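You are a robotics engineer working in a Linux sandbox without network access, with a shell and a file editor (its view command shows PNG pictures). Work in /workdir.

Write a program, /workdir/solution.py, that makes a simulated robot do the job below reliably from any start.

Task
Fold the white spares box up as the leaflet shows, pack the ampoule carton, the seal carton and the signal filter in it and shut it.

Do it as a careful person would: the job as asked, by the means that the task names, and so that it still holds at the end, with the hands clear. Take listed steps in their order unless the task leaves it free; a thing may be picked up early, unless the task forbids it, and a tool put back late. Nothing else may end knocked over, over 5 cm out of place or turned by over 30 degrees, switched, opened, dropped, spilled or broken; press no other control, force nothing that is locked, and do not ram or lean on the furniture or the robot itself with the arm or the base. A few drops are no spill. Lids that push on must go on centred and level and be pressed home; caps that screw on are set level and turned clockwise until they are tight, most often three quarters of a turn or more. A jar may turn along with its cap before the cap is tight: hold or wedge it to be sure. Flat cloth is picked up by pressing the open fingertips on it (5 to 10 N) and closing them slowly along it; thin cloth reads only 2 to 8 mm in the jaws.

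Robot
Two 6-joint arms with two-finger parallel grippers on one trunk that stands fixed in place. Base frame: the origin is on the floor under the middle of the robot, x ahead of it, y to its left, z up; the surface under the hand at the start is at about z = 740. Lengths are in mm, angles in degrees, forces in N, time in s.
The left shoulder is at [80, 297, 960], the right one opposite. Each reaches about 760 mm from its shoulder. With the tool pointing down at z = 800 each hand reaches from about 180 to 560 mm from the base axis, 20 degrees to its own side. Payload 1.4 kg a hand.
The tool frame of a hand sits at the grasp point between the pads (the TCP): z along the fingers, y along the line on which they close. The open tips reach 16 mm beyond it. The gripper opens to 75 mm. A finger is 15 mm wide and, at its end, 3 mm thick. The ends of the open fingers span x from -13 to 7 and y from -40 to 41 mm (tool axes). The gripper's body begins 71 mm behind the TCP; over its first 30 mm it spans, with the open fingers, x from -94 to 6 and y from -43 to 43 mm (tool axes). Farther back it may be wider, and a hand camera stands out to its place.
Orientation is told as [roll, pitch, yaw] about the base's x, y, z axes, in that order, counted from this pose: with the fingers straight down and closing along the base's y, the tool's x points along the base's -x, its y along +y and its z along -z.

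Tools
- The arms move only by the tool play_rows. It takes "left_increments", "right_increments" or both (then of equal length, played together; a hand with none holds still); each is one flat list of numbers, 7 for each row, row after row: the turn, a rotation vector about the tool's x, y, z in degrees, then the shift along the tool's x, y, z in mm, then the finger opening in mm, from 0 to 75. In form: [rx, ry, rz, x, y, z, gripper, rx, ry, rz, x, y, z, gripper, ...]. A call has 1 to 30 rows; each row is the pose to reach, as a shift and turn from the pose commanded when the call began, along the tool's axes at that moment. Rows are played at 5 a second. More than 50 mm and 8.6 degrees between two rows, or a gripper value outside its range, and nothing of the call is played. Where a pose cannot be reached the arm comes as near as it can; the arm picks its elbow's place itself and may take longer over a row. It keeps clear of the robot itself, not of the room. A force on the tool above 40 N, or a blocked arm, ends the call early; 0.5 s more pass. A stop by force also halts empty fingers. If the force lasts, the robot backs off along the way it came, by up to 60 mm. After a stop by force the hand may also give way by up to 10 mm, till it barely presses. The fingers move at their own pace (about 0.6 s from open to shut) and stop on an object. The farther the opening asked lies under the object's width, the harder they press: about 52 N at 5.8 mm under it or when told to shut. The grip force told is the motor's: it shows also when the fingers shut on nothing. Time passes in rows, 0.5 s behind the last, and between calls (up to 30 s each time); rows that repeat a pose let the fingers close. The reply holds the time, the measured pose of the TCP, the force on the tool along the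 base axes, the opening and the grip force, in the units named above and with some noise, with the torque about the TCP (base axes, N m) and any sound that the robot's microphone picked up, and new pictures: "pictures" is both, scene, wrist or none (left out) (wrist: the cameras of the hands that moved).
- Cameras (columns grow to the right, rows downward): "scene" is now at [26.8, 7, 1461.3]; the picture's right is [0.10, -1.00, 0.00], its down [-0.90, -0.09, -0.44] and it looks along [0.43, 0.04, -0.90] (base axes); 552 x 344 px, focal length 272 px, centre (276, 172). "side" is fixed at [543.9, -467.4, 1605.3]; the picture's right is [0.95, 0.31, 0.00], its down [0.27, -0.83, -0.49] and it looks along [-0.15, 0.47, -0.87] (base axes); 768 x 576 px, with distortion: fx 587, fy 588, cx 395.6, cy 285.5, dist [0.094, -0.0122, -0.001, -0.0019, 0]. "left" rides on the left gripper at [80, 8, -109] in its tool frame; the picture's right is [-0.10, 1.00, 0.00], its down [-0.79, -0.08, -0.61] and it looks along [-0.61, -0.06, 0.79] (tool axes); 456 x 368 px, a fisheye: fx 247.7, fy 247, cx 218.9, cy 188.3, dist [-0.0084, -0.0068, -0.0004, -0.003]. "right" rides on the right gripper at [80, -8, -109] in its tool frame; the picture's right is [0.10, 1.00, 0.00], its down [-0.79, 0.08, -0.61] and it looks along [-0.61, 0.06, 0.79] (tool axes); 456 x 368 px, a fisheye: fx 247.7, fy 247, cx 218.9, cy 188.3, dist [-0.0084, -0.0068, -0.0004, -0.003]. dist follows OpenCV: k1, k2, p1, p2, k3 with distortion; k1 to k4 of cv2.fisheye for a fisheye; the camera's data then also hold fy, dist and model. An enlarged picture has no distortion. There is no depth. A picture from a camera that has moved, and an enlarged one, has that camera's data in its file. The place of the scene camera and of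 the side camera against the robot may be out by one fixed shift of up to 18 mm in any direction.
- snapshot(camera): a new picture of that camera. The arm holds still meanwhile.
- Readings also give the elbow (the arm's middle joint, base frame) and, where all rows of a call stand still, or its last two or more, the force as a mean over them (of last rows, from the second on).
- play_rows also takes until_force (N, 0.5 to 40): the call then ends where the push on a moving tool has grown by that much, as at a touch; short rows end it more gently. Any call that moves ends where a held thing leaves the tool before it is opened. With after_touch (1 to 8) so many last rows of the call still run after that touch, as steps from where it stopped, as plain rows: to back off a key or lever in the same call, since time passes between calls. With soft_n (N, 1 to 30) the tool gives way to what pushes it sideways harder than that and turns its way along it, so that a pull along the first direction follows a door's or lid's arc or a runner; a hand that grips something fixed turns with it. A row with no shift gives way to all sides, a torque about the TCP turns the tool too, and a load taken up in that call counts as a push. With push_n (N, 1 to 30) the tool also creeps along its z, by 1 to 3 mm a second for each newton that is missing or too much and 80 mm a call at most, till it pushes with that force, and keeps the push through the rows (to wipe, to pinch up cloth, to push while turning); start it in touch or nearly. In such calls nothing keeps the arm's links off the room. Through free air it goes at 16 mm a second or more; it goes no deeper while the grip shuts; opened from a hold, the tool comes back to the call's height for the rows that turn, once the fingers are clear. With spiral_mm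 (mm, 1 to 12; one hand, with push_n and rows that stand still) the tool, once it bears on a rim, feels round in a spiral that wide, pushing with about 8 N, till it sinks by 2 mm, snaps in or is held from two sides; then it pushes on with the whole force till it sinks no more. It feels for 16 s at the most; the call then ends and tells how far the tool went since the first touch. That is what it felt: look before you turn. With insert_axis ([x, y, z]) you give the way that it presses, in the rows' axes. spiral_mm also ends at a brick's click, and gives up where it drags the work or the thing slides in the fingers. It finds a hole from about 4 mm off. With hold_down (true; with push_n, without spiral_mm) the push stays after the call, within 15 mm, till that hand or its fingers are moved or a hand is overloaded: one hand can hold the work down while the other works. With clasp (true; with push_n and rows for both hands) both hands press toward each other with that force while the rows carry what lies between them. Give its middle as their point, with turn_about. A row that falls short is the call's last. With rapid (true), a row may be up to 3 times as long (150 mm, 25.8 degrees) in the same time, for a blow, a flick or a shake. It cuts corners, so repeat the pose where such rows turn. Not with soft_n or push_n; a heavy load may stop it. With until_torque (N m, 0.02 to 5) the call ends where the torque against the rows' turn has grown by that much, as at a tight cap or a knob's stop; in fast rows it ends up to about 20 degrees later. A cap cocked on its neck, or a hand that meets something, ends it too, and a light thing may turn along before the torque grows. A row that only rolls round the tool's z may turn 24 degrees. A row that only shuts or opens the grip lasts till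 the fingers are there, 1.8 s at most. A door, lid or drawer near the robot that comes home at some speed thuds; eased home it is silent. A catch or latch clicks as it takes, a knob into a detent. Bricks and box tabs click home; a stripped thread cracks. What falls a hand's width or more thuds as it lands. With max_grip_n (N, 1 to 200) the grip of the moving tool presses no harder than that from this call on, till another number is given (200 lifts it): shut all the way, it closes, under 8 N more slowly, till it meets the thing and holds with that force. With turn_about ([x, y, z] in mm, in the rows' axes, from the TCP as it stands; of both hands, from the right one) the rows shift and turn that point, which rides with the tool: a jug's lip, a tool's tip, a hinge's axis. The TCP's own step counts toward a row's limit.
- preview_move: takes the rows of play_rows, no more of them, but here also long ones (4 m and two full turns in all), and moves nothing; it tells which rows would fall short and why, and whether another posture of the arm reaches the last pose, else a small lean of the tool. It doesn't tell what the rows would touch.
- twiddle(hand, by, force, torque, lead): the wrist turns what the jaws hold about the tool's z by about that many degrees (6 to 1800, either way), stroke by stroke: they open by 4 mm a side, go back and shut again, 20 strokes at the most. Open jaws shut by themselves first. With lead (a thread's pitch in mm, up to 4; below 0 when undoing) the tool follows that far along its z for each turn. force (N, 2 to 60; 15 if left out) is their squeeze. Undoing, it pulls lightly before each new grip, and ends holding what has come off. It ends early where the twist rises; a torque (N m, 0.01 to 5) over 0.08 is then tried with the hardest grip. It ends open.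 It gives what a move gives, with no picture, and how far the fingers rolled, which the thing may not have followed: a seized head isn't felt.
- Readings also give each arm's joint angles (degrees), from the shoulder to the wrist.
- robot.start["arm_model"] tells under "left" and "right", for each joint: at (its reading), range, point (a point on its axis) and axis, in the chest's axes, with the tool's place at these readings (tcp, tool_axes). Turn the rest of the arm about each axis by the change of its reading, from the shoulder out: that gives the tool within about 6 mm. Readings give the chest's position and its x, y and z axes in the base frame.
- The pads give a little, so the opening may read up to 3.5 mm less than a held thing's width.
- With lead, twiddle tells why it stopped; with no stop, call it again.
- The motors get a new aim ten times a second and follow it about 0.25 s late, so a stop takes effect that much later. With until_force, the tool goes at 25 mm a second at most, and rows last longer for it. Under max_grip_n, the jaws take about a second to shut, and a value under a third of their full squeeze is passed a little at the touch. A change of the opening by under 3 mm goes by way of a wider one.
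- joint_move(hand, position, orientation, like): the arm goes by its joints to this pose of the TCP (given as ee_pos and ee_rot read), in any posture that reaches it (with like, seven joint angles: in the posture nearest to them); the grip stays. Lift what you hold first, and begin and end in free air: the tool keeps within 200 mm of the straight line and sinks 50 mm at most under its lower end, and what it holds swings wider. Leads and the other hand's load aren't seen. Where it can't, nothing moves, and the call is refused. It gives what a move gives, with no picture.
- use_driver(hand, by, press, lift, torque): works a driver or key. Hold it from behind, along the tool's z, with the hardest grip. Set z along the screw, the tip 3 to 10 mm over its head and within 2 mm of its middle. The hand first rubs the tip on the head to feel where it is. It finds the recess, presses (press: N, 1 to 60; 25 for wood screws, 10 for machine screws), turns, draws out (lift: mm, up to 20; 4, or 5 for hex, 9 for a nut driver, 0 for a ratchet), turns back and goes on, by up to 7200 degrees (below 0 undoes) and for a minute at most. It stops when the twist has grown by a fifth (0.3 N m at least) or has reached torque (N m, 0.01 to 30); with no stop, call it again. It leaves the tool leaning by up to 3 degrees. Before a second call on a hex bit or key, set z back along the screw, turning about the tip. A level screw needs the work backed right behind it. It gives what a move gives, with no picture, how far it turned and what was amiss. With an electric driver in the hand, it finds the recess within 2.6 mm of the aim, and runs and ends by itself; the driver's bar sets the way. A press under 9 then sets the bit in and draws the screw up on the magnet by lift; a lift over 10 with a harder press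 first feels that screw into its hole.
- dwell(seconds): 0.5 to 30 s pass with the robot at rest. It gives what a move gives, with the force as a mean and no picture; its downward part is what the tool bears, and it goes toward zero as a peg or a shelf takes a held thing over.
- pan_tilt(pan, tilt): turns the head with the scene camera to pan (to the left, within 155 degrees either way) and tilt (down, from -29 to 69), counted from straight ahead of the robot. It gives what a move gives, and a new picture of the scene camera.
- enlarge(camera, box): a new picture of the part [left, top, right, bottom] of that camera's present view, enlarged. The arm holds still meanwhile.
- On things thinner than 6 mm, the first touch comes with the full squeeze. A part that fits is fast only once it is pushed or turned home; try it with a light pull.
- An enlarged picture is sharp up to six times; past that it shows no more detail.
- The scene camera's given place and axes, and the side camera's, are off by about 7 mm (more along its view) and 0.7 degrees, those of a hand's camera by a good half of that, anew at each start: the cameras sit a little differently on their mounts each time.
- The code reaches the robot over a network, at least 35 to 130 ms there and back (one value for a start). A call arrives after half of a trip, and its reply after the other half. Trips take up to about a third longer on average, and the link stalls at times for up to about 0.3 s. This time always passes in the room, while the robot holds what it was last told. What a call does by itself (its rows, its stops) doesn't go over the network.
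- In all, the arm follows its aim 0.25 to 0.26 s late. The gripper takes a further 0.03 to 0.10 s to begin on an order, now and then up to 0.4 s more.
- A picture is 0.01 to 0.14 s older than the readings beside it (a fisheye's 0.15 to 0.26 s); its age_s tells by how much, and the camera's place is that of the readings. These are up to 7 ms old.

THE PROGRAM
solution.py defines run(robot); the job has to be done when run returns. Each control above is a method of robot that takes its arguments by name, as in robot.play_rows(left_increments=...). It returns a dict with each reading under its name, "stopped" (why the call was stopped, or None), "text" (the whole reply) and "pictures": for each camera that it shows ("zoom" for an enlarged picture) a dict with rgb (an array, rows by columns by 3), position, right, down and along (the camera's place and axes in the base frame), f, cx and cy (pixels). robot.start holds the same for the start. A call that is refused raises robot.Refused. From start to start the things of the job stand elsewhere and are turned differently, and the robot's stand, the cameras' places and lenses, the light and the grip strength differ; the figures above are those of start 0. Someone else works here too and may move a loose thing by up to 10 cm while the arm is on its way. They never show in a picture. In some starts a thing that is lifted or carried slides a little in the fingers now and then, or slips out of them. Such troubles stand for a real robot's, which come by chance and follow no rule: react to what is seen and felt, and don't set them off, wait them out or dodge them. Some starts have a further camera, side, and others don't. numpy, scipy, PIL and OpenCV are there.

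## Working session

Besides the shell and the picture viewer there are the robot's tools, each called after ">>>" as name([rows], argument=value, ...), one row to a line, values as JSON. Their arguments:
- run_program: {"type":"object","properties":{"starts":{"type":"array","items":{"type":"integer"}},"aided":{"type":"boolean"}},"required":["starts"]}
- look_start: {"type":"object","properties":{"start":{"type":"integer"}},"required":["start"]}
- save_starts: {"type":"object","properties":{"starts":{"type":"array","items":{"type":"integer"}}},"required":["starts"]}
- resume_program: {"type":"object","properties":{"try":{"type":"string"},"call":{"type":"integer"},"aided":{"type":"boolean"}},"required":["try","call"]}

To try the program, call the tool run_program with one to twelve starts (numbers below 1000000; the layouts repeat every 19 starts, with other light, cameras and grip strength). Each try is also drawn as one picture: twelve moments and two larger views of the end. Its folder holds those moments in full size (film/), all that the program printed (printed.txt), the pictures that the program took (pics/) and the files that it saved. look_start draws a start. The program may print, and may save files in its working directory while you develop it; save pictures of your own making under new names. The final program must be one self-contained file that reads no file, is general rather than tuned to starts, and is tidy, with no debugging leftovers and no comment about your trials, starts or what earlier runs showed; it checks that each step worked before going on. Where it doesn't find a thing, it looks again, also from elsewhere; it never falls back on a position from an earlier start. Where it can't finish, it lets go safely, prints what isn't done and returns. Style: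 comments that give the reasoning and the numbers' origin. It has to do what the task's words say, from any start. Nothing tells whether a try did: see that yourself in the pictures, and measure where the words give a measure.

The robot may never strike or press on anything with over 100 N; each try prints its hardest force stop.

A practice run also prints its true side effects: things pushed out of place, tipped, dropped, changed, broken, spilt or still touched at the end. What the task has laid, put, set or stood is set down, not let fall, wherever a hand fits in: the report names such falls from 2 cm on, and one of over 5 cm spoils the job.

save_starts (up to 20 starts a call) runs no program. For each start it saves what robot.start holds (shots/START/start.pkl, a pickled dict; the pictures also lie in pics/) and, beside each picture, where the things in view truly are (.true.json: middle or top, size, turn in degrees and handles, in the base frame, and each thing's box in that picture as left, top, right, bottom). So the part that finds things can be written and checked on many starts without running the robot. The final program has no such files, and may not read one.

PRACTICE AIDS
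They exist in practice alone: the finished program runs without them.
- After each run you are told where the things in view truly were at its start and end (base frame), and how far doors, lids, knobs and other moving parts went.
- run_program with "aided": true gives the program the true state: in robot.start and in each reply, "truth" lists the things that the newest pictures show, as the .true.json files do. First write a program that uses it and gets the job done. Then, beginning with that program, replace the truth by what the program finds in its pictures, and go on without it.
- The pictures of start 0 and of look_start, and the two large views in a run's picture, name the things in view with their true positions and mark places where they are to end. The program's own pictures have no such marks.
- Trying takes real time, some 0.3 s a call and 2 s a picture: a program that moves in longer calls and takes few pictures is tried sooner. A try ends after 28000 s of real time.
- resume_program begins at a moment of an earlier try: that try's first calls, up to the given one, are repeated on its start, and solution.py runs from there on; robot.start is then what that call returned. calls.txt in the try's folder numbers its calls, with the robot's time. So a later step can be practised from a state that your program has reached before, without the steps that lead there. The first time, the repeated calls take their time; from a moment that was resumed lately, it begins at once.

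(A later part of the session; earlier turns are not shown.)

```bash
cd /workdir && cat src/kin.py src/box.py src/arm.py
```

```text
"""Fold the white spares box, pack it and shut it."""
from contextlib import suppress
from dataclasses import dataclass, field, replace

import cv2
import numpy as np
from scipy.linalg import block_diag
from scipy.optimize import least_squares
from scipy.spatial.transform import Rotation as Rot

UP = np.array([0.0, 0.0, 1.0])
DOWN = np.diag([-1.0, 1.0, -1.0])        # the tool's axes with the fingers down and no yaw


class Trouble(Exception):
    """A step did not work."""


def rv(v):
    """The rotation matrix of a rotation vector in degrees."""
    return Rot.from_rotvec(np.array(v, float), degrees=True).as_matrix()


def to_rv(R):
    return Rot.from_matrix(R).as_rotvec(degrees=True)


def unit(v):
    v = np.asarray(v, float)
    return v / np.linalg.norm(v)


def sin(degrees):
    return np.sin(np.radians(degrees))


def cos(degrees):
    return np.cos(np.radians(degrees))


def cross(a, b):
    """np.cross for rows of three, without its overhead."""
    return a[..., [1, 2, 0]] * b[..., [2, 0, 1]] - a[..., [2, 0, 1]] * b[..., [1, 2, 0]]


def tool_axes(z, x):
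    """The tool's axes from the way the fingers point and, roughly, the side that the hand camera is on."""
    z = unit(z)
    x = unit(x - z * np.dot(x, z))
    return np.column_stack([x, np.cross(z, x), z])


# ---------------------------------------------------------------- the box
# The blank in its own frame: u across, v from the front wall to the lid, w up from the card's middle plane.
# The outline was measured on rectified pictures of the flat blank.
TABLE, CARD = 740.0, 3.0


def both_halves(half):
    return half + [(-u, v) for u, v in half[::-1]]


def mirrored(points, su):
    return [(su * u, v) for u, v in points]


# name: (parent, a point of the crease, the way from the crease into the panel, outline)
PANELS = {
    'base': (None, (0, 0), (0, 1), both_halves([(101.5, -81.5), (101.5, -78), (101.5, 78), (101.5, 81.5)])),
    'front': ('base', (0, -81.5), (0, -1), both_halves([(101.5, -81.5), (103, -87), (103, -129.5), (99.5, -129.5)])),
    'top': ('front', (0, -129.5), (0, -1), both_halves([(99.5, -129.5), (99.5, -136.5)])),
    'inner': ('top', (0, -136.5), (0, -1), both_halves([(99.5, -136.5), (96, -180.2), (72.5, -180.2), (71, -183.2),
                                                         (39, -183.2), (37.5, -180.2)])),
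    'back': ('base', (0, 81.5), (0, 1), both_halves([(101.5, 81.5), (101.5, 129.5), (97.2, 129.5)])),
    'lid': ('back', (0, 129.5), (0, 1), both_halves([(97.2, 129.5), (97.2, 135.3), (97.2, 275.6), (97.2, 282.7), (92, 282.7)])),
    'flap': ('lid', (0, 282.7), (0, 1), both_halves([(92, 282.7), (80, 322.3)])),
}
for su, tag in ((-1, '-'), (1, '+')):
    PANELS['side' + tag] = ('base', (su * 101.5, 0), (su, 0), mirrored(
        [(101.5, -78), (104.5, -78), (148, -78), (149.5, -78), (149.5, 78), (148, 78), (104.5, 78), (101.5, 78)], su))
    PANELS['front ear' + tag] = ('side' + tag, (su * 126, -78), (0, -1), mirrored(
        [(104.5, -78), (104.5, -136.4), (137.5, -136.4), (148, -116), (148, -78)], su))
    PANELS['back ear' + tag] = ('side' + tag, (su * 126, 78), (0, 1), mirrored(
        [(104.5, 78), (104.5, 132.7), (137.5, 132.7), (148, 113), (148, 78)], su))
    PANELS['wing' + tag] = ('lid', (su * 97.2, 205), (su, 0), mirrored(
        [(97.2, 135.3), (104.5, 136.7), (113, 142.2), (121, 150.7), (129, 162.9), (137.2, 179), (137.2, 260), (97.2, 275.6)], su))
SLOTS = [mirrored([(36.2, -76.7), (73.8, -76.7), (73.8, -71.9), (36.2, -71.9)], su) for su in (-1, 1)]
NAMES = list(PANELS)


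def inside(outline, uv):
    """Which of the points lie within the outline (crossing number)."""
    a = np.array(outline, float)
    b = np.roll(a, -1, 0)
    u, v = uv[:, :1], uv[:, 1:2]
    with np.errstate(divide='ignore', invalid='ignore'):
        crossing = ((a[:, 1] > v) != (b[:, 1] > v)) & (u < a[:, 0] + (v - a[:, 1]) * (b[:, 0] - a[:, 0]) / (b[:, 1] - a[:, 1]))
    return crossing.sum(1) % 2 == 1


def edge_samples(step=4.0):
    """Points along all edges: panel, place, outward normal, and the panel beyond it (-1 at a cut edge)."""
    rows = []
    for i, (parent, _, _, outline) in enumerate(PANELS.values()):
        for loop, sign in [(outline, 1)] + [(slot, -1) for slot in SLOTS if parent is None]:
            a = np.array(loop, float)
            b = np.roll(a, -1, 0)
            sign *= np.sign(np.sum(a[:, 0] * b[:, 1] - a[:, 1] * b[:, 0]))
            for p, q in zip(a, b):
                n = int(np.linalg.norm(q - p) / step)
                if n == 0:
                    continue
                out = sign * unit([q[1] - p[1], p[0] - q[0]])
                beyond = [j for j, other in enumerate(PANELS.values())
                          if j != i and inside(other[3], ((p + q) / 2 + 0.2 * out)[None])[0]]
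                if not beyond or NAMES[beyond[0]] == parent:        # a crease is listed once, with its child panel
                    rows += [(i, *(p + (q - p) * (k + 0.5) / n), 0, *out, 0, beyond[0] if beyond else -1) for k in range(n)]
    rows = np.array(rows)
    return rows[:, 0].astype(int), rows[:, 1:4], rows[:, 4:7], rows[:, 7].astype(int)


EDGE_PANEL, EDGE_POINT, EDGE_OUT, EDGE_BEYOND = edge_samples()
# CARRIES[i, j]: panel i moves when crease j is folded.
CARRIES = np.eye(len(NAMES), dtype=bool)
for i, name in enumerate(NAMES[1:], 1):
    CARRIES[i] |= CARRIES[NAMES.index(PANELS[name][0])]


class Box:
    """Where the box is and how far each crease is folded. Called with (u, v, height), it gives that point."""

    def __init__(self, x, y, yaw, angles=None):
        self.o = np.array([x, y, TABLE], float)
        self.R = rv([0, 0, yaw])
        self.angle = dict(angles or dict.fromkeys(NAMES, 0.0))

    def __call__(self, u, v, h):
        return self.o + self.R @ np.array([u, v, h], float)

    @property
    def yaw(self):
        return np.degrees(np.arctan2(self.R[1, 0], self.R[0, 0]))

    def local(self, p):
        return (p - self.o) @ self.R

    def copy(self, **angles):
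        other = Box(0, 0, 0, {**self.angle, **angles})
        other.o, other.R = self.o.copy(), self.R.copy()
        return other

    def frames(self):
        """For each panel the turn and shift that take the flat blank to the room, and its crease's point and axis."""
        out = []
        for name, (parent, at, way, _) in PANELS.items():
            at, axis = np.array([*at, 0.0]), np.array([way[1], -way[0], 0.0])
            R, t = (self.R, self(0, 0, CARD / 2)) if parent is None else out[NAMES.index(parent)][:2]
            fold = rv(axis * self.angle[name])
            out.append((R @ fold, t + R @ (at - fold @ at), t + R @ at, R @ axis))
        return [np.array(column) for column in zip(*out)]

    def point(self, name, u, v, w=0.0):
        R, t, _, _ = self.frames()
        return R[NAMES.index(name)] @ [u, v, w] + t[NAMES.index(name)]


# ---------------------------------------------------------------- the arms
JOINTS = [0, 1, 3, 4, 5, 6]                         # the third of the seven readings is no joint
STIFFNESS = np.array([80.0, 80, 80, 12, 10, 10])    # N m/rad, from pressing on the table: command against reading
FLEX = np.array([0.03, 0.03, 0.05, 0.45, 0.5, 0.45])  # degrees per N m that a joint bends without its motor reading it
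TIP = np.array([0.0, 0.0, 16.0])                    # the fingers' end, in the tool frame
# What is unknown of an arm, and by how much: joint zeros, further flex under its own weight, shift and turn of its
# foot, shift and turn of its camera.
UNKNOWN = np.array([1, 1.5, 1, 4, 4, 4] + [0.01, 0.05, 0.1, 0.3, 0.4, 0.01] + [25, 25, 10, 0.5, 1.2, 1] + [4] * 3 + [0.5] * 3)
WORK = np.array([370.0, 0.0, TABLE])                # the foot's turn is counted about the middle of the work


@dataclass
class Pose:
    """Where a hand truly is to be, and the force that it is to exert there at the tool point `at`."""
    p: np.ndarray
    R: np.ndarray
    gap: float
    push: np.ndarray = field(default_factory=lambda: np.zeros(3))
    at: np.ndarray = field(default_factory=lambda: TIP)

    def but(self, **changes):
        return replace(self, **changes)

    def raised(self, height):
        return replace(self, p=self.p + height * UP, push=np.zeros(3))

    def toward(self, other, t):
        """Part of the way to another pose. The fingers go at once: they take small steps badly."""
        return Pose(self.p + t * (other.p - self.p), rv(t * to_rv(other.R @ self.R.T)) @ self.R, other.gap,
                    self.push + t * (other.push - self.push), self.at + t * (other.at - self.at))


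def touching(point, R, gap, at=TIP, push=(0, 0, 0)):
    """The pose that has the tool point `at` on this point."""
    at = np.array(at, float)
    return Pose(point - R @ at, R, gap, np.array(push, float), at)


def finger_points(gap, side):
    """Corners of one finger in the tool frame: 3 mm thick at its end, widening toward the gripper's body."""
    return np.array([(x, side * (gap / 2 + y), z) for x, y, z in [
        (6, 0, 16), (6, 3.5, 16), (-7, 0, 16), (-7, 3.5, 16), (6, 0, -70), (6, 24, -70), (-94, 0, -60), (-94, 22, -70)]])


def block(xs, ys, zs):
    return np.array([(x, y, z) for x in xs for y in ys for z in zs], float)


BODY = block((6, -94), (-63, 63), (-71, -160))      # as wide as the robot's own guard takes it to be
LENS = block((65, 95), (-23, 23), (-94, -124))
PLATFORM = block((-200, 165), (-400, 400), (840,))      # the top of the robot's platform, from where its guard stops a hand


class Arm:
    """One arm: its kinematics, its errors as the hand camera shows them, its readings and its aim."""

    def __init__(self, name, start):
        model, chest = start['arm_model'][name], np.array(start['chest position'])
        self.name, self.side = name, 1 if name == 'left' else -1
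        self.q0, self.limits = np.array(model['at'])[JOINTS], np.array(model['range'])[JOINTS]
        self.points = np.array(model['point'])[JOINTS] + chest
        self.axes = np.array([unit(model['axis'][j]) for j in JOINTS])
        self.p0, self.R0 = model['tcp'] + chest, Rot.from_matrix(np.array(model['tool_axes']).T).as_matrix()
        self.skew = [np.cross(np.eye(3), axis) for axis in self.axes]
        # The arm lies in an upright plane; there its links are complex numbers (outward + i upward), the hand pointing down.
        centre = self.points[5] + self.axes[5] * ((self.points[4] - self.points[5]) @ self.axes[5])
        plane = np.cross(self.axes[1], UP) + 1j * UP
        self.wrist, self.shoulder = (centre - self.p0) @ self.R0, (self.points[1] - self.points[0]) @ plane
        self.links = np.diff(np.r_[self.points[1:4], [centre]] @ plane) * [1, 1, -1j / np.exp(1j * np.angle(self.R0[:, 2] @ plane))]
        self.sense = np.sign([self.axes[0] @ UP, 1, 1, 1, self.axes[4] @ plane.real, self.axes[5] @ self.R0[:, 2]])
        self.zero = np.zeros(6)
        self.zero = self.q0 - self.solve(self.p0, self.R0)[0]
        self.error = np.zeros(len(UNKNOWN))
        self.read(start)
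        self.sent = self.told                       # the commanded pose, in the robot's own reckoning
        self.goal, self.trim, self.in_step = Pose(self.p, self.R, 75), np.zeros(3), False
        view = View(start['pictures'][name])
        self.mount = (view.p - self.told[0]) @ self.told[1], self.told[1].T @ view.R

    def chain(self, q):
        """The tool's place and axes, and each joint's point and axis, at these joint angles."""
        R, t, points, axes = np.eye(3), np.zeros(3), [], []
        for K, axis, point, d in zip(self.skew, self.axes, self.points, np.radians(q - self.q0)):
            points.append(R @ point + t)
            axes.append(R @ axis)
            Q = np.eye(3) + np.sin(d) * K + (1 - np.cos(d)) * K @ K
            t, R = t + R @ (point - Q @ point), R @ Q
        return R @ self.p0 + t, R @ self.R0, np.array(points), np.array(axes)

    def solve(self, p, R):
        """Joint angles for a pose, and by how much (mm) the wrist is within the reach of upper arm and forearm."""
        upper, fore, last = self.links
        wrist = p + R @ self.wrist - self.points[0]
        bearing = np.arctan2(wrist[1], wrist[0])
        out, across = np.array([np.cos(bearing), np.sin(bearing), 0]), np.array([-np.sin(bearing), np.cos(bearing), 0])
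        pitch = np.arctan2(-R[:, 2] @ out, -R[2, 2])
        span = wrist @ out + 1j * wrist[2] - self.shoulder - last * np.exp(-1j * pitch)
        inner = np.arccos(np.clip((abs(span) ** 2 - abs(upper) ** 2 - abs(fore) ** 2) / (2 * abs(upper * fore)), -1, 1))
        elbow = inner + np.angle(fore / upper)
        shoulder = np.angle((upper + fore * np.exp(-1j * elbow)) / span)
        hinge = np.sin(pitch) * UP - np.cos(pitch) * out
        q = [bearing, shoulder, elbow, pitch - shoulder - elbow, np.arcsin(R[:, 2] @ across), np.arctan2(-hinge @ R[:, 1], hinge @ R[:, 0])]
        return self.sense * np.degrees(q) + self.zero, abs(upper) + abs(fore) - abs(span)

    def torques(self, q, force, at):
        """What a force on the tool point `at` does to the joints, and what the arm's own weight does (N m)."""
        p, R, points, axes = self.chain(q)
        masses = [(1, (points[1] + points[2]) / 2, 15), (2, (points[2] + points[3]) / 2, 12), (3, points[4], 6),
                  (5, p + R @ [-30, 0, -100], 9)]   # last joint that bears it, place, weight in N: rough guesses do
        weight = sum(-cross(axes, place - points)[:, 2] * newtons * (np.arange(6) <= last) for last, place, newtons in masses)
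        return cross(axes, p + R @ at - points) @ force / 1000, weight / 1000

    def truly(self, q, load, weight, error):
        """The tool's true pose at these readings."""
        p, R, _, _ = self.chain(q + error[:6] + error[6:12] * weight + FLEX * (weight + load))
        turn = rv(error[15:18])
        return WORK + turn @ (p - WORK) + error[12:15], turn @ R

    def camera(self, p, R, error):
        return p + R @ (self.mount[0] + error[18:21]), R @ rv(error[21:24]) @ self.mount[1]

    def joints(self, pose):
        """The joint command that brings about a pose and its push, and the reach that is left."""
        turn = rv(self.error[15:18])
        p = WORK + turn.T @ (pose.p - WORK - self.error[12:15])
        q, spare = self.solve(p, turn.T @ pose.R)
        load, weight = self.torques(q, -pose.push, pose.at)
        return q - self.error[:6] - self.error[6:12] * weight - FLEX * (weight + load) - np.degrees(load / STIFFNESS), spare

    def read(self, reply):
        key = self.name + '_'
        self.told = np.array(reply[key + 'ee_pos']), Rot.from_euler('xyz', reply[key + 'ee_rot'], degrees=True).as_matrix() @ DOWN
        self.q = self.solve(*self.told)[0]
        self.force, self.gap, self.grip = np.array(reply[key + 'contact_force']), reply[key + 'finger_gap'], reply[key + 'grasp_force']
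        self.load, self.weight = self.torques(self.q, self.force, np.zeros(3))
        self.load += self.chain(self.q)[3] @ reply[key + 'ft_torque']
        self.p, self.R = self.truly(self.q, self.load, self.weight, self.error)

    def point(self, at):
        return self.p + np.asarray(at, float) @ self.R.T

    def calibrate(self, sightings):
        """Fit the arm's errors to where its camera truly was: (joints, weight, place, axes, information) each."""
        # The model is good to about half a millimetre and 0.15 degrees, however good a picture is.
        floor = np.diag([0.5] * 3 + [0.15] * 3) ** 2
        scales = [np.linalg.cholesky(np.linalg.inv(np.linalg.inv(s[4] + 1e-3 * np.eye(6)) / 4 + floor)).T for s in sightings]

        def misses(error):
            out = [error / UNKNOWN]
            for (q, weight, p, R, _), scale in zip(sightings, scales):
                p1, R1 = self.camera(*self.truly(q, 0, weight, error), error)
                out.append(scale @ np.r_[p - p1, to_rv(R @ R1.T)])
            return np.concatenate(out)

        result = least_squares(misses, self.error, loss='soft_l1', f_scale=2, x_scale=UNKNOWN, ftol=1e-3)
        self.error = result.x
        self.p, self.R = self.truly(self.q, self.load, self.weight, self.error)
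        self.goal = Pose(self.p, self.R, self.goal.gap)
        return np.sqrt(np.mean(result.fun[len(UNKNOWN):].reshape(-1, 6) ** 2, 1))

    def park(self):
        """Beside the table's near corner, out of the scene camera's view of it."""
        return Pose(np.array([250.0, 520 * self.side, 930]), DOWN, self.goal.gap)


class Rig:
    """The robot, moved by true poses."""

    def __init__(self, robot):
        self.robot = robot
        self.arms = [Arm(name, robot.start) for name in ('left', 'right')]

    def call(self, control, **arguments):
        reply = getattr(self.robot, control)(**arguments)
        if 'clock' in reply:
            for arm in self.arms:
                arm.read(reply)
        return reply

    def other(self, arm):
        return self.arms[arm is self.arms[0]]

    def play(self, paths, **options):
        """Play a row for each pose, of one arm or of both together. Tells whether the rows ran to their end."""
        count = max(map(len, paths.values()))
        commands = {}
        for arm, path in paths.items():
            commands[arm] = [Pose(*arm.sent, arm.goal.gap)]
            for pose in path + path[-1:] * (count - len(path)):
                q = np.clip(arm.joints(pose.but(p=pose.p + arm.trim))[0], *arm.limits.T)
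                commands[arm].append(Pose(*arm.chain(q)[:2], pose.gap))
            arm.goal = path[-1]
        rows = {arm: [] for arm in paths}
        for i in range(count):      # a row may be 50 mm and 8.6 degrees long
            pairs = {arm: path[i:i + 2] for arm, path in commands.items()}
            parts = 1 + int(max(max(np.linalg.norm(b.p - a.p) / 49, np.linalg.norm(to_rv(b.R @ a.R.T)) / 8.5) for a, b in pairs.values()))
            for arm, (a, b) in pairs.items():
                rows[arm] += [a.toward(b, (k + 1) / parts) for k in range(parts)]
        for first in range(0, max(map(len, rows.values())), 30):
            arguments = {}
            for arm in paths:
                p, R = arm.sent
                part = rows[arm][first:first + 30]
                arguments[arm.name + '_increments'] = [float(x) for row in part for x in (*to_rv(R.T @ row.R), *(row.p - p) @ R, row.gap)]
                arm.sent = part[-1].p, part[-1].R
            reply = self.call('play_rows', **arguments, **options)
            if reply['stopped'] or 'out of reach' in reply['text']:
                for arm in paths:
                    arm.sent, arm.goal, arm.in_step = arm.told, Pose(arm.p, arm.R, arm.goal.gap), False
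                return False
        return True

    @staticmethod
    def line(start, *poses, speed=120, spin=40):
        """Rows, five a second, that go through these poses at this speed (mm/s) and spin (degrees/s)."""
        rows = []
        for a, b in zip((start,) + poses, poses):
            count = int(max(np.linalg.norm(b.p - a.p) / speed, np.linalg.norm(to_rv(b.R @ a.R.T)) / spin) * 5 - 1e-6) + 1
            rows += [a.toward(b, (k + 1) / count) for k in range(count)]
        return rows

    def go(self, arm, *poses, speed=120, spin=40, **options):
        return self.play({arm: self.line(arm.goal, *poses, speed=speed, spin=spin)}, **options)

    def must(self, arm, *poses, **options):
        if not self.go(arm, *poses, **options):
            raise Trouble('the %s hand was stopped on its way' % arm.name)

    def settle(self, arm):
        """Friction leaves the hand a millimetre or three short; aim that much farther from now on."""
        arm.trim = arm.trim + np.clip(arm.goal.p - arm.p, -4, 4)

    def travel(self, arm, pose, height=TABLE + 130):
        """Up to a clear height, across, and down to a pose in free air."""
        arm.trim = np.zeros(3)
        start, end = arm.goal.raised(max(0, height - arm.goal.p[2])), pose.raised(max(0, height - pose.p[2]))
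        rows = self.line(arm.goal, start, speed=200)
        if not arm.in_step:     # after a stop the commanded pose is unknown, and only a joint move sets it anew
            self.play({arm: rows})
            arm.sent, rows = arm.told, []
            with suppress(self.robot.Refused):
                self.call('joint_move', hand=arm.name, position=arm.told[0].tolist(), like=np.insert(arm.q, 2, 0).tolist(),
                          orientation=Rot.from_matrix(arm.told[1] @ DOWN).as_euler('xyz', degrees=True).tolist())
                arm.in_step = True
        # The hand turns as its joints would, so that the wrist never has to pass its stop.
        (q0, _), (q1, _) = arm.joints(start), arm.joints(end)
        ways = [start.toward(end, t).but(R=arm.truly(q0 + t * (q1 - q0), 0, 0, arm.error)[1]) for t in (0.25, 0.5, 0.75)]
        rows += self.line(start, *ways, end, speed=230, spin=42) + self.line(end, pose, speed=200)
        if not self.play({arm: rows}, max_grip_n=200):
            raise Trouble('the %s hand was stopped on its way' % arm.name)

    def cover(self, view, arm, margin):
        """Mark what an arm hides in a view."""
        for side in (-1, 1):
            view.hide(arm.point(finger_points(arm.gap, side)), margin)
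        view.hide(arm.point(block((6, -30, -94), (-46, 46), (-71, -100))), margin)
        if np.linalg.norm(view.p - arm.point(arm.mount[0])) > 30:
            view.hide(arm.point(np.r_[LENS, block((0, -75), (-30, 30), (-100, -200))]), margin)
            points = arm.chain(arm.q)[2]
            for a, b in zip(points[1:4], points[2:5]):
                view.hide(np.r_[a + block(*[(-50, 50)] * 3), b + block(*[(-50, 50)] * 3)], margin)

    def hand_view(self, arm, doubt, margin=5):
        """A picture of a hand's camera, placed by the calibrated arm."""
        view = View(self.call('snapshot', camera=arm.name)['pictures'][arm.name], doubt)
        view.p, view.R = arm.camera(arm.p, arm.R, arm.error)
        return self.covered(view, margin)

    def covered(self, view, margin):
        if view.fisheye is None:
            view.hide(PLATFORM, 4)
        for arm in self.arms:
            self.cover(view, arm, margin)
        return view

    def rest(self):
        self.call('dwell', seconds=0.5)     # a fisheye's picture is up to a quarter of a second old
```

```bash
cd /workdir && cat src/see.py src/find.py src/job.py; cat lib.py lg mont.py
```

```text
# ---------------------------------------------------------------- cameras and the fit of the box to a picture
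class View:
    """A picture with its camera. The pose may be replaced by a better one."""

    def __init__(self, picture, doubt=(0, 0)):
        self.doubt = doubt                                                # how far the pose may be out: mm, degrees
        self.rgb = np.asarray(picture['rgb'])
        self.p = np.array(picture['position'], float)
        self.R = Rot.from_matrix(np.column_stack([picture[k] for k in ('right', 'down', 'along')])).as_matrix()
        self.f = np.array([picture['f'], picture.get('fy', picture['f'])], float)
        self.c = np.array([picture['cx'], picture['cy']]) - 0.5          # to indices of pixel centres
        self.fisheye = picture['dist'] if picture.get('model') == 'fisheye' else None
        # White card against brown table and brown flutes shows best in blue; the logarithm takes the light's level out.
        blue = self.rgb[..., 2].astype(np.float32)
        self.level = np.log(blue + 0.1 * np.percentile(blue, 90) + 1).astype(np.float32)
        self.hidden = np.zeros(blue.shape, np.uint8)
        if self.fisheye is not None:                                      # the lens is black beyond 56 degrees
            rows, columns = np.indices(blue.shape)
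            self.hidden[np.hypot(columns - self.c[0], rows - self.c[1]) > 0.96 * self.f[0]] = 1

    def project(self, P):
        d = (P - self.p) @ self.R
        if self.fisheye is None:
            return self.c + self.f * d[..., :2] / np.maximum(d[..., 2:], 1e-3)
        r = np.linalg.norm(d[..., :2], axis=-1, keepdims=True) + 1e-9
        t = np.minimum(np.arctan2(r, d[..., 2:]), 1.3)
        return self.c + self.f * d[..., :2] / r * t * (1 + sum(k * t ** (2 * i + 2) for i, k in enumerate(self.fisheye)))

    def ray(self, pixel):
        xy = (np.asarray(pixel, float) - self.c) / self.f
        if self.fisheye is not None:
            r = t = np.linalg.norm(xy, axis=-1, keepdims=True) + 1e-9
            for _ in range(6):
                t = r / (1 + sum(k * t ** (2 * i + 2) for i, k in enumerate(self.fisheye)))
            xy = xy / r * np.tan(np.minimum(t, 1.4))
        d = np.concatenate([xy, np.ones_like(xy[..., :1])], -1) @ self.R.T
        return d / np.linalg.norm(d, axis=-1, keepdims=True)

    def on_level(self, pixel, z):
        d = self.ray(pixel)
        return self.p + d * (z - self.p[2]) / np.minimum(d[..., 2:], -1e-3)

    def shows(self, pixel, margin=3):
        h, w = self.hidden.shape
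        x, y = np.round(pixel).astype(int).T
        within = (x >= margin) & (x < w - margin) & (y >= margin) & (y < h - margin)
        return within & (self.hidden[y.clip(0, h - 1), x.clip(0, w - 1)] == 0)

    def hide(self, points, margin=0):
        """Mark what the convex hull of these points covers."""
        points = points[(points - self.p) @ self.R[:, 2] > 5]
        if len(points) > 2:
            hull = cv2.convexHull(self.project(points).clip(-3000, 3000).astype(np.int32))
            cv2.fillConvexPoly(self.hidden, hull, 1)
            cv2.polylines(self.hidden, [hull], True, 1, 2 * margin + 1)


def sample(image, pixel):
    pixel = np.asarray(pixel, np.float32)
    flat = pixel.reshape(pixel.shape[0], -1, 2)
    return cv2.remap(image, flat[..., 0], flat[..., 1], cv2.INTER_LINEAR,
                     borderMode=cv2.BORDER_REPLICATE).reshape(pixel.shape[:-1] + image.shape[2:])


def first_panel(frames, eye, P):
    """How far along each line from the eye through P the first panel lies (1 is at P; inf if there is none)."""
    nearest = np.full(len(P), np.inf)
    for R, t, (parent, _, _, outline) in zip(frames[0], frames[1], PANELS.values()):
        e, d = (eye - t) @ R, (P - eye) @ R
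        with np.errstate(divide='ignore', invalid='ignore'):
            for w in (-CARD / 2, CARD / 2):
                s = (w - e[2]) / d[:, 2]
                uv = e[:2] + s[:, None] * d[:, :2]
                hit = (s > 0) & (s < nearest) & (uv >= np.min(outline, 0)).all(1) & (uv <= np.max(outline, 0)).all(1)
                if hit.any():
                    hit[hit] = inside(outline, uv[hit])
                    for slot in SLOTS if parent is None else []:
                        hit[hit] = ~inside(slot, uv[hit])
                    nearest[hit] = s[hit]
    return nearest


def visible_edges(view, box, only=None):
    """Where the picture should step from white to darker: panel, point, direction of the edge and way to the dark."""
    frames = box.frames()
    pick = np.ones(len(EDGE_PANEL), bool) if only is None else CARRIES[EDGE_PANEL, NAMES.index(only)]
    panel, beyond = EDGE_PANEL[pick], EDGE_BEYOND[pick]
    R = frames[0][panel]
    P = np.einsum('nij,nj->ni', R, EDGE_POINT[pick]) + frames[1][panel]
    out, normal = np.einsum('nij,nj->ni', R, EDGE_OUT[pick]), R[:, :, 2]
    along = np.cross(normal, out)
    to_eye = view.p - P
    distance = np.linalg.norm(to_eye, axis=1)
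    across = np.cross(along, to_eye)
    across /= np.linalg.norm(across, axis=1, keepdims=True)
    across *= np.sign(np.sum(across * out, 1) + 1e-9)[:, None]
    face = normal * np.sign(np.sum(normal * to_eye, 1))[:, None] * CARD / 2
    cut = beyond < 0
    # The brown cut face counts once it is most of a pixel wide.
    flutes = cut & (np.sum(out * to_eye, 1) / distance * CARD * view.f[0] / distance > 0.8)
    # A crease is an outline where both its panels lie to one side of the line of sight.
    into_parent = np.einsum('nij,nj->ni', frames[0][beyond], EDGE_OUT[pick])
    rim = ~cut & (np.sum(into_parent * across, 1) < -0.1)
    near = np.where(cut[:, None], P + face, P + across * CARD / 2)
    seen = first_panel(frames, view.p, near + 0.3 * across) > 1 - 4 / distance
    clear = np.isinf(first_panel(frames, view.p, near + 1.2 * across))
    use = seen & (flutes | (clear & (cut | rim)))
    # The far border of a cut face shows too where white card lies behind it.
    far = P - face
    behind = first_panel(frames, view.p, far + 1.2 * across)
    use_far = seen & flutes & (behind > 1) & np.isfinite(behind)
    panel, P = np.r_[panel[use], panel[use_far]], np.r_[near[use], far[use_far]]
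    along, dark = np.r_[along[use], along[use_far]], np.r_[across[use], -across[use_far]]
    pixel = view.project(P)
    tangent = view.project(P + 0.1 * along) - pixel
    n = np.column_stack([-tangent[:, 1], tangent[:, 0]]) / (np.linalg.norm(tangent, axis=1, keepdims=True) + 1e-12)
    n *= np.sign(np.sum((view.project(P + 0.1 * dark) - pixel) * n, 1))[:, None]
    ok = view.shows(pixel) & ((P - view.p) @ view.R[:, 2] > 20)
    return panel[ok], P[ok], pixel[ok], n[ok], frames


def steps(view, pixel, n, reach):
    """The fall in brightness along each normal, every half pixel from -reach to reach, averaged over 5 pixels of edge."""
    s = np.arange(-reach - 1, reach + 1.1, 0.5)
    line = pixel[:, None] + s[:, None] * n[:, None]
    tangent = np.column_stack([-n[:, 1], n[:, 0]])[:, None]
    level = sum(sample(view.level, line + k * tangent) for k in (-2, 0, 2)) / 3
    return s[2:-2], level[:, :-4] - level[:, 4:]


STEP = 0.13      # least fall of the log brightness, over 2 pixels, that counts as an edge; grain gives about 0.03


def support(view, box, only=None, reach=1.5):
    """How many of the edge points that should show do show, and how many should."""
    _, _, pixel, n, _ = visible_edges(view, box, only)
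    if len(pixel) == 0:
        return 0.0, 0
    return float(np.clip(steps(view, pixel, n, reach)[1].max(1) / STEP - 0.5, 0, 1).sum()), len(pixel)


def edge_rows(view, box, reach):
    """For each edge point found: how far (pixels) the picture's edge lies from it, and how that changes with the
    camera's pose, the box's pose and the creases."""
    panel, P, pixel, n, frames = visible_edges(view, box)
    if len(P) == 0:
        return np.zeros(0), np.zeros((0, 6)), np.zeros((0, 6 + len(NAMES)))
    s, fall = steps(view, pixel, n, reach)
    peak = (fall[:, 1:-1] >= fall[:, :-2]) & (fall[:, 1:-1] > fall[:, 2:]) & (fall[:, 1:-1] > STEP)
    k = np.argmax(peak * np.minimum(fall[:, 1:-1], 0.5) * np.exp(-0.5 * (s[1:-1] / reach) ** 2), 1) + 1
    a, b, c = (fall[np.arange(len(k)), k + j] for j in (-1, 0, 1))
    offset = np.where(peak.any(1), s[k] + 0.25 * (a - c) / np.minimum(a - 2 * b + c, -1e-6), 0)
    found = peak.any(1) & view.shows(pixel + offset[:, None] * n)
    slope = np.column_stack([np.sum((view.project(P + 0.1 * e) - pixel) * n, 1) / 0.1 for e in np.eye(3)])
    folding = np.einsum('nji,ji->nj', np.cross(P[:, None] - frames[2], slope[:, None]), frames[3]) * CARRIES[panel]
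    return (offset[found], -np.c_[slope, np.radians(np.cross(P - view.p, slope))][found],
            np.c_[slope, np.radians(np.cross(P - box.o, slope)), np.radians(folding)][found])


def fit(views, box, place=(0, 0), tilt=(0, 0), folds={}, reaches=(6, 4, 3, 2, 2)):
    """Move the cameras, the box and its creases till the model's edges lie on the pictures'.

    The arguments tell how far each may be out (mm, degrees); 0 holds it. Views and box are changed in place.
    Returns the information matrix of the first camera's pose, and the standard error of each crease.
    """
    sigma = np.r_[np.repeat([view.doubt for view in views], 3), place[0], place[0], tilt[0], tilt[1], tilt[1], place[1],
                  [folds.get(name, 0) for name in NAMES]]
    free = sigma > 0
    prior = np.diag(sigma[free] ** -2.0)
    moved = np.zeros(len(sigma))
    for reach in reaches:
        offset, of_camera, of_box = zip(*(edge_rows(view, box, reach) for view in views))
        offset, J = np.concatenate(offset), np.c_[block_diag(*of_camera), np.concatenate(of_box)]
        step = np.zeros(len(sigma))
        for scale in (reach, reach / 2, max(reach / 4, 0.5), max(reach / 6, 0.5)):
            # Neighbouring points share their errors, so each counts as one good to only a pixel and a half.
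            weight = 1 / (1 + ((offset - J @ step) / scale) ** 2) ** 2 / 1.5 ** 2
            H = J.T @ (J * weight[:, None])
            step[free] = np.linalg.solve(H[np.ix_(free, free)] + prior, (J.T @ (weight * offset))[free] - prior @ moved[free])
        moved += step
        *cameras, whole, turns = np.split(step, 6 * np.arange(1, len(views) + 2))
        for view, change in zip(views, cameras):
            view.p, view.R = view.p + change[:3], rv(change[3:]) @ view.R
        box.o, box.R = box.o + whole[:3], rv(whole[3:]) @ box.R
        for name, turn in zip(NAMES, turns):
            box.angle[name] += turn
    error = np.zeros(len(sigma))
    error[free] = np.sqrt(np.diag(np.linalg.inv(H[np.ix_(free, free)] + prior)))
    return H[:6, :6], dict(zip(NAMES, error[-len(NAMES):]))


def agreement(view, pixel, n, blur):
    """For each set of edge points, how many of them lie near an edge of the picture that runs their way."""
    smooth = cv2.GaussianBlur(view.level, (0, 0), blur)
    fall = -np.dstack([cv2.Sobel(smooth, cv2.CV_32F, 1, 0), cv2.Sobel(smooth, cv2.CV_32F, 0, 1)]) / 8
    fall *= (view.hidden == 0)[..., None] / np.maximum(np.linalg.norm(fall, axis=2, keepdims=True), 0.08 / blur)
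    fall[[0, -1]] = fall[:, [0, -1]] = 0
    return (np.sum(sample(fall, pixel) * n, -1).clip(0) ** 2).sum(1)


def grid(*spans):
    """All combinations of steps from -limit to limit, for each (limit, step)."""
    return np.stack(np.meshgrid(*[step * np.arange(-round(limit / step), round(limit / step) + 1) for limit, step in spans]), -1).reshape(-1, len(spans))


def aim(view, box, spread):
    """Turn the camera, by up to spread degrees, to where the most edges agree: the start for fit."""
    _, P, _, n, _ = visible_edges(view, box)
    turns = view.R @ Rot.from_rotvec(grid((spread, 0.8), (spread, 0.8), (spread, 2)), degrees=True).as_matrix()
    view.R = turns[agreement(view, view.project(view.p + (P[::2] - view.p) @ turns @ view.R.T), n[::2], 2).argmax()]


def shift(views, box, loose, distance, turn):
    """The box, moved and turned on the table to where the most edges of its known panels agree."""
    step = max(2, distance / 20)
    moves = grid((distance, step), (distance, step), (turn, max(1, turn / 8)))
    turns = Rot.from_rotvec(moves[:, 2:] * UP, degrees=True).as_matrix()
    score = -1e-3 * np.linalg.norm(moves, axis=1)
    for view in views:
        panel, P, _, n, _ = visible_edges(view, box)
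        known = np.flatnonzero(~CARRIES[panel][:, [NAMES.index(name) for name in loose]].any(1))[::2]
        if len(known):
            moved = box.o + (P[known] - box.o) @ turns.transpose(0, 2, 1) + moves[:, None] * [1, 1, 0]
            score += agreement(view, view.project(moved), n[known], max(1, 0.4 * step * view.f[0] / np.linalg.norm(view.p - box.o)))
    dx, dy, yaw = moves[score.argmax()]
    return Box(box.o[0] + dx, box.o[1] + dy, box.yaw + yaw, box.angle)


# ---------------------------------------------------------------- finding things in the scene picture
GRID = 3.0       # mm per cell of the table's map
MAP = np.dstack(np.meshgrid(np.arange(60, 800, GRID), np.arange(-680, 680, GRID), [TABLE], indexing='ij')).reshape(-1, 454, 3)


def colours(view, points):
    """At these points: the brightness, and how blue the colour is against red (both as logarithms)."""
    rgb = np.log(sample(cv2.GaussianBlur(view.rgb.astype(np.float32), (0, 0), 0.7), view.project(points)) + 6)
    return rgb.mean(-1), rgb[..., 2] - rgb[..., 0]


def blank_guesses(view):
    """Places of the flat blank, best first: white within its outline and not white just outside."""
    bright, blue = colours(view, MAP + CARD * UP)
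    shown = view.shows(view.project(MAP.reshape(-1, 3))).reshape(bright.shape)
    middle = shown & (abs(MAP[..., 1]) < 450) & (MAP[..., 0] > 230) & (MAP[..., 0] < 520)   # table and blank, little else
    white = bright + blue
    dull, full = np.percentile(white[middle], [30, 85])
    white = np.where(shown, np.clip((white - dull) / (full - dull), 0, 1) - 0.5, 0).astype(np.float32)
    white = cv2.copyMakeBorder(white, *[100] * 4, cv2.BORDER_CONSTANT, value=0)
    guesses = []
    for yaw in range(0, 360, 3):
        shape = np.zeros((201, 201), np.uint8)
        for _, _, _, outline in PANELS.values():
            cells = (np.array(outline) - [0, 70]) @ rv([0, 0, yaw])[:2, :2].T / GRID + 100
            cv2.fillPoly(shape, [np.round(cells[:, ::-1]).astype(np.int32)], 1)
        rim = cv2.dilate(shape, np.ones((11, 11), np.uint8)) - shape
        score = cv2.matchTemplate(white, (shape / shape.sum() - rim / rim.sum()).astype(np.float32), cv2.TM_CCORR)
        i, j = np.unravel_index(score.argmax(), score.shape)
        guesses.append((score[i, j], Box(*(MAP[i, j] - rv([0, 0, yaw]) @ [0, 70, 0])[:2], yaw)))
    peaks = [g for k, g in enumerate(guesses) if g[0] >= max(guesses[k - 1][0], guesses[(k + 1) % len(guesses)][0])]
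    return [box for _, box in sorted(peaks, key=lambda g: -g[0])[:4]]


def find_blank(view):
    """The flat blank in a scene picture, or None. The camera's pose is corrected by it."""
    p, R = view.p, view.R
    for box in blank_guesses(view):
        view.p, view.R = p, R
        fit([view], box, place=(30, 5), reaches=(6, 5, 4, 3, 2, 2))
        shown, due = support(view, box, reach=0.5)
        if due > 200 and shown > 0.8 * due:
            return box
    view.p, view.R = p, R
    return None


# ---------------------------------------------------------------- seeing where things are
# Wrist roll (toward the other arm), lean to the side, lean ahead, height: wide turns make each joint's zero show.
SURVEY_POSES = [(0, 0, 0, 170), (-35, -22, 12, 110), (-70, 15, -15, 90), (-105, -20, 0, 130), (-135, 18, 15, 80),
                (-90, 25, 18, 60), (-60, -28, -12, 60), (-20, 26, -10, 110), (20, -25, 0, 70), (55, 20, 14, 90),
                (70, -15, -15, 120), (10, 0, 18, 50)]


class Sight:
    """What the robot knows of the box and what is around it, and how it looks."""

    def __init__(self, robot):
        self.rig = Rig(robot)
        self.box = None

    def scene_view(self, point=None, width=0):
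        """A picture of the scene camera, or one enlarged to this width (mm) around a point."""
        if point is None:
            view = View(self.rig.call('snapshot', camera='scene')['pictures']['scene'], (2, 0.15))
        else:
            middle, half = self.scene.project(point), np.array([0.5, 0.33]) * width * self.scene.f / np.linalg.norm(point - self.scene.p)
            size = self.scene.rgb.shape[1::-1]
            corners = np.r_[middle - half, middle + half].clip(0, size * 2).astype(int).tolist()
            view = View(self.rig.call('enlarge', camera='scene', box=corners)['pictures']['zoom'], (2, 0.15))
        view.p, view.R = view.p + self.scene_error[0], self.scene_error[1] @ view.R
        return self.rig.covered(view, 3)

    def survey(self):
        for arm in self.rig.arms:
            self.rig.travel(arm, arm.park())
        self.rig.call('pan_tilt', pan=0, tilt=62)
        self.scene_error = np.zeros(3), np.eye(3)
        self.scene = view = self.scene_view()
        p, R, view.doubt = view.p, view.R, (12, 0.7)
        self.box = find_blank(view)
        self.scene_error = view.p - p, view.R @ R.T

    def room(self, arm, pose):
        """By how much (mm) a pose is within the arm's reach and clear of the platform and the leaflet."""
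        q, spare = arm.joints(pose)
        slack = np.minimum(q - arm.limits[:, 0], arm.limits[:, 1] - q).min()
        p, R = arm.chain(q)[:2]
        points = p + np.r_[BODY, LENS] @ R.T
        platform = np.maximum(points[:, 0] - PLATFORM[-1, 0], points[:, 2] - PLATFORM[-1, 2]).min()
        return min(spare - 10, 3 * slack, platform)     # a degree of a joint is worth about 3 mm at the hand

    def watch(self, arm):
        """Stand a hand aside, with its camera looking at the box."""
        toward = np.array([0.25, -arm.side, -0.6])
        pose = Pose(np.array([300, self.box(0, 60, 0)[1] + arm.side * 300, TABLE + 170]), tool_axes(toward, UP), 75)
        self.rig.travel(arm, pose)

    def calibrate(self, arm):
        """Learn an arm's errors from pictures of the flat blank."""
        sightings = []
        outline = self.box.o + EDGE_POINT[EDGE_BEYOND < 0][::3] @ self.box.R.T
        for k, (roll, aside, ahead, height) in enumerate(SURVEY_POSES):
            R = rv([arm.side * aside, ahead, 0]) @ rv([0, 0, arm.side * roll]) @ DOWN
            choices = [Pose(np.array([x, arm.side * y, TABLE + height]), R, 0) for x in (270, 310, 350, 390) for y in range(-120, 301, 60)]

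            def in_view(pose):
                p, axes = arm.camera(pose.p, pose.R, arm.error)
                d = (outline - p) @ axes
                return np.sum((abs(d[:, 0]) < 0.9 * d[:, 2]) & (abs(d[:, 1] + 0.15 * d[:, 2]) < 0.6 * d[:, 2]))

            pose = next((pose for pose in sorted(choices, key=in_view, reverse=True) if self.room(arm, pose) > 15), None)
            if pose is None:
                continue
            self.rig.travel(arm, pose, height=TABLE + 60)
            self.rig.rest()
            view = self.rig.hand_view(arm, (25, 4), margin=10)
            aim(view, self.box, 6 if len(sightings) > 3 else 13)
            information, _ = fit([view], self.box, reaches=(20, 14, 10, 6, 4, 3, 2, 2))
            shown, due = support(view, self.box, reach=0.5)
            if due > 80 and shown > 0.85 * due:
                sightings.append((arm.q, arm.weight, view.p, view.R, information))
                misses = arm.calibrate(sightings)
        log('misses', misses, '\n', arm.error)  # DEV
        self.rig.travel(arm, arm.park())

    def look(self, arm, loose={}, moved=(14, 4)):
        """Bring the box's place and creases up to date. `loose` tells the range of creases whose angle is not known."""
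        rig = self.rig
        rig.rest()
        # What error the working arm has left is put on the box, so that it cancels when this hand reaches for it.
        views = [rig.hand_view(arm, (0.3, 0.1)), rig.hand_view(rig.other(arm), (3, 0.5)), self.scene_view(self.box(0, 50, 30), 620)]
        box = shift(views, self.box, loose, *moved)
        for name, (low, high) in loose.items():
            angles = np.arange(low, high + 1, 2.0)
            scores = [sum(np.dot(support(view, box.copy(**{name: angle}), name, 2.5), [1, -0.5]) for view in views) for angle in angles]
            box.angle[name] = angles[np.argmax(scores)]
        folds = {name: 2 for name in NAMES[1:] if abs(box.angle[name]) > 3} | dict.fromkeys(loose, 6)
        _, error = fit(views, box, place=(4, 1.5), tilt=(0.8, 0.2), folds=folds, reaches=(7, 5, 3, 2, 2))
        self.box = box
        seen(self, views, error)  # DEV
        return error
import cv2,pickle,sys,glob,time
import os; os.chdir('/workdir')
for f in ['kin','box','see','arm','find']+os.environ.get('SRC','').split(): exec(compile(open(f'src/{f}.py').read(),f,'exec'))
np.set_printoptions(precision=2,suppress=True,linewidth=200)
def draw(view,box,S=2):
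    im=view.rgb[...,::-1].copy(); im[view.hidden>0]=im[view.hidden>0]//2+np.uint8([40,0,0])
    im=cv2.resize(im,None,fx=S,fy=S,interpolation=cv2.INTER_CUBIC)
    _,_,px,n,_=visible_edges(view,box)
    if len(px):
        ok=steps(view,px,n,1)[1].max(1)>STEP
        for p,o in zip(px,ok): cv2.circle(im,tuple(np.round(((p+.5)*S-.5)*16).astype(int).tolist()),16,(0,200,0) if o else (0,0,255),-1,cv2.LINE_AA,4)
    return im
def sheet(ims,cols,name='pics/a.png'):
    h=max(i.shape[0] for i in ims); w=max(i.shape[1] for i in ims)
    ims=[np.pad(i,((0,h-i.shape[0]),(0,w-i.shape[1]),(0,0))) for i in ims]
    while len(ims)%cols: ims.append(ims[0]*0)
    cv2.imwrite(name,np.vstack([np.hstack(ims[i:i+cols]) for i in range(0,len(ims),cols)]))
#!/bin/bash
cd /workdir; d=$(ls -d runs/* | sort -t/ -k2 -n | tail -1); cat $(find $d -name log.txt)
import sys,glob,cv2,numpy as np
# usage: mont.py pattern cols [scale] [from] [to]  (of the newest run)
d=sorted(glob.glob('runs/*'),key=lambda s:(int(s.split('/')[1].split('_')[0]),s))[-1]
pat=sys.argv[1]
fs=sorted(glob.glob(pat if pat.startswith('runs') else d+'/'+pat)); cols=int(sys.argv[2]); sc=float(sys.argv[3]) if len(sys.argv)>3 else 1
if len(sys.argv)>4: fs=eval('fs['+sys.argv[4]+']') if ':' in sys.argv[4] else [fs[int(i)] for i in sys.argv[4].split(',')]
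ims=[]
for f in fs:
    im=cv2.imread(f); h=int(344*sc); im=cv2.resize(im,(int(im.shape[1]*h/im.shape[0]),h),interpolation=cv2.INTER_AREA if sc<1 else cv2.INTER_CUBIC)
    cv2.putText(im,f.split('/')[-1][:-4],(3,14),0,0.5,(0,0,255),1); ims.append(im)
w=max(i.shape[1] for i in ims); ims=[np.pad(i,((0,0),(0,w-i.shape[1]),(0,0))) for i in ims]
while len(ims)%cols: ims.append(ims[0]*0)
cv2.imwrite('pics/a.png',np.vstack([np.hstack(ims[i:i+cols]) for i in range(0,len(ims),cols)]))
```

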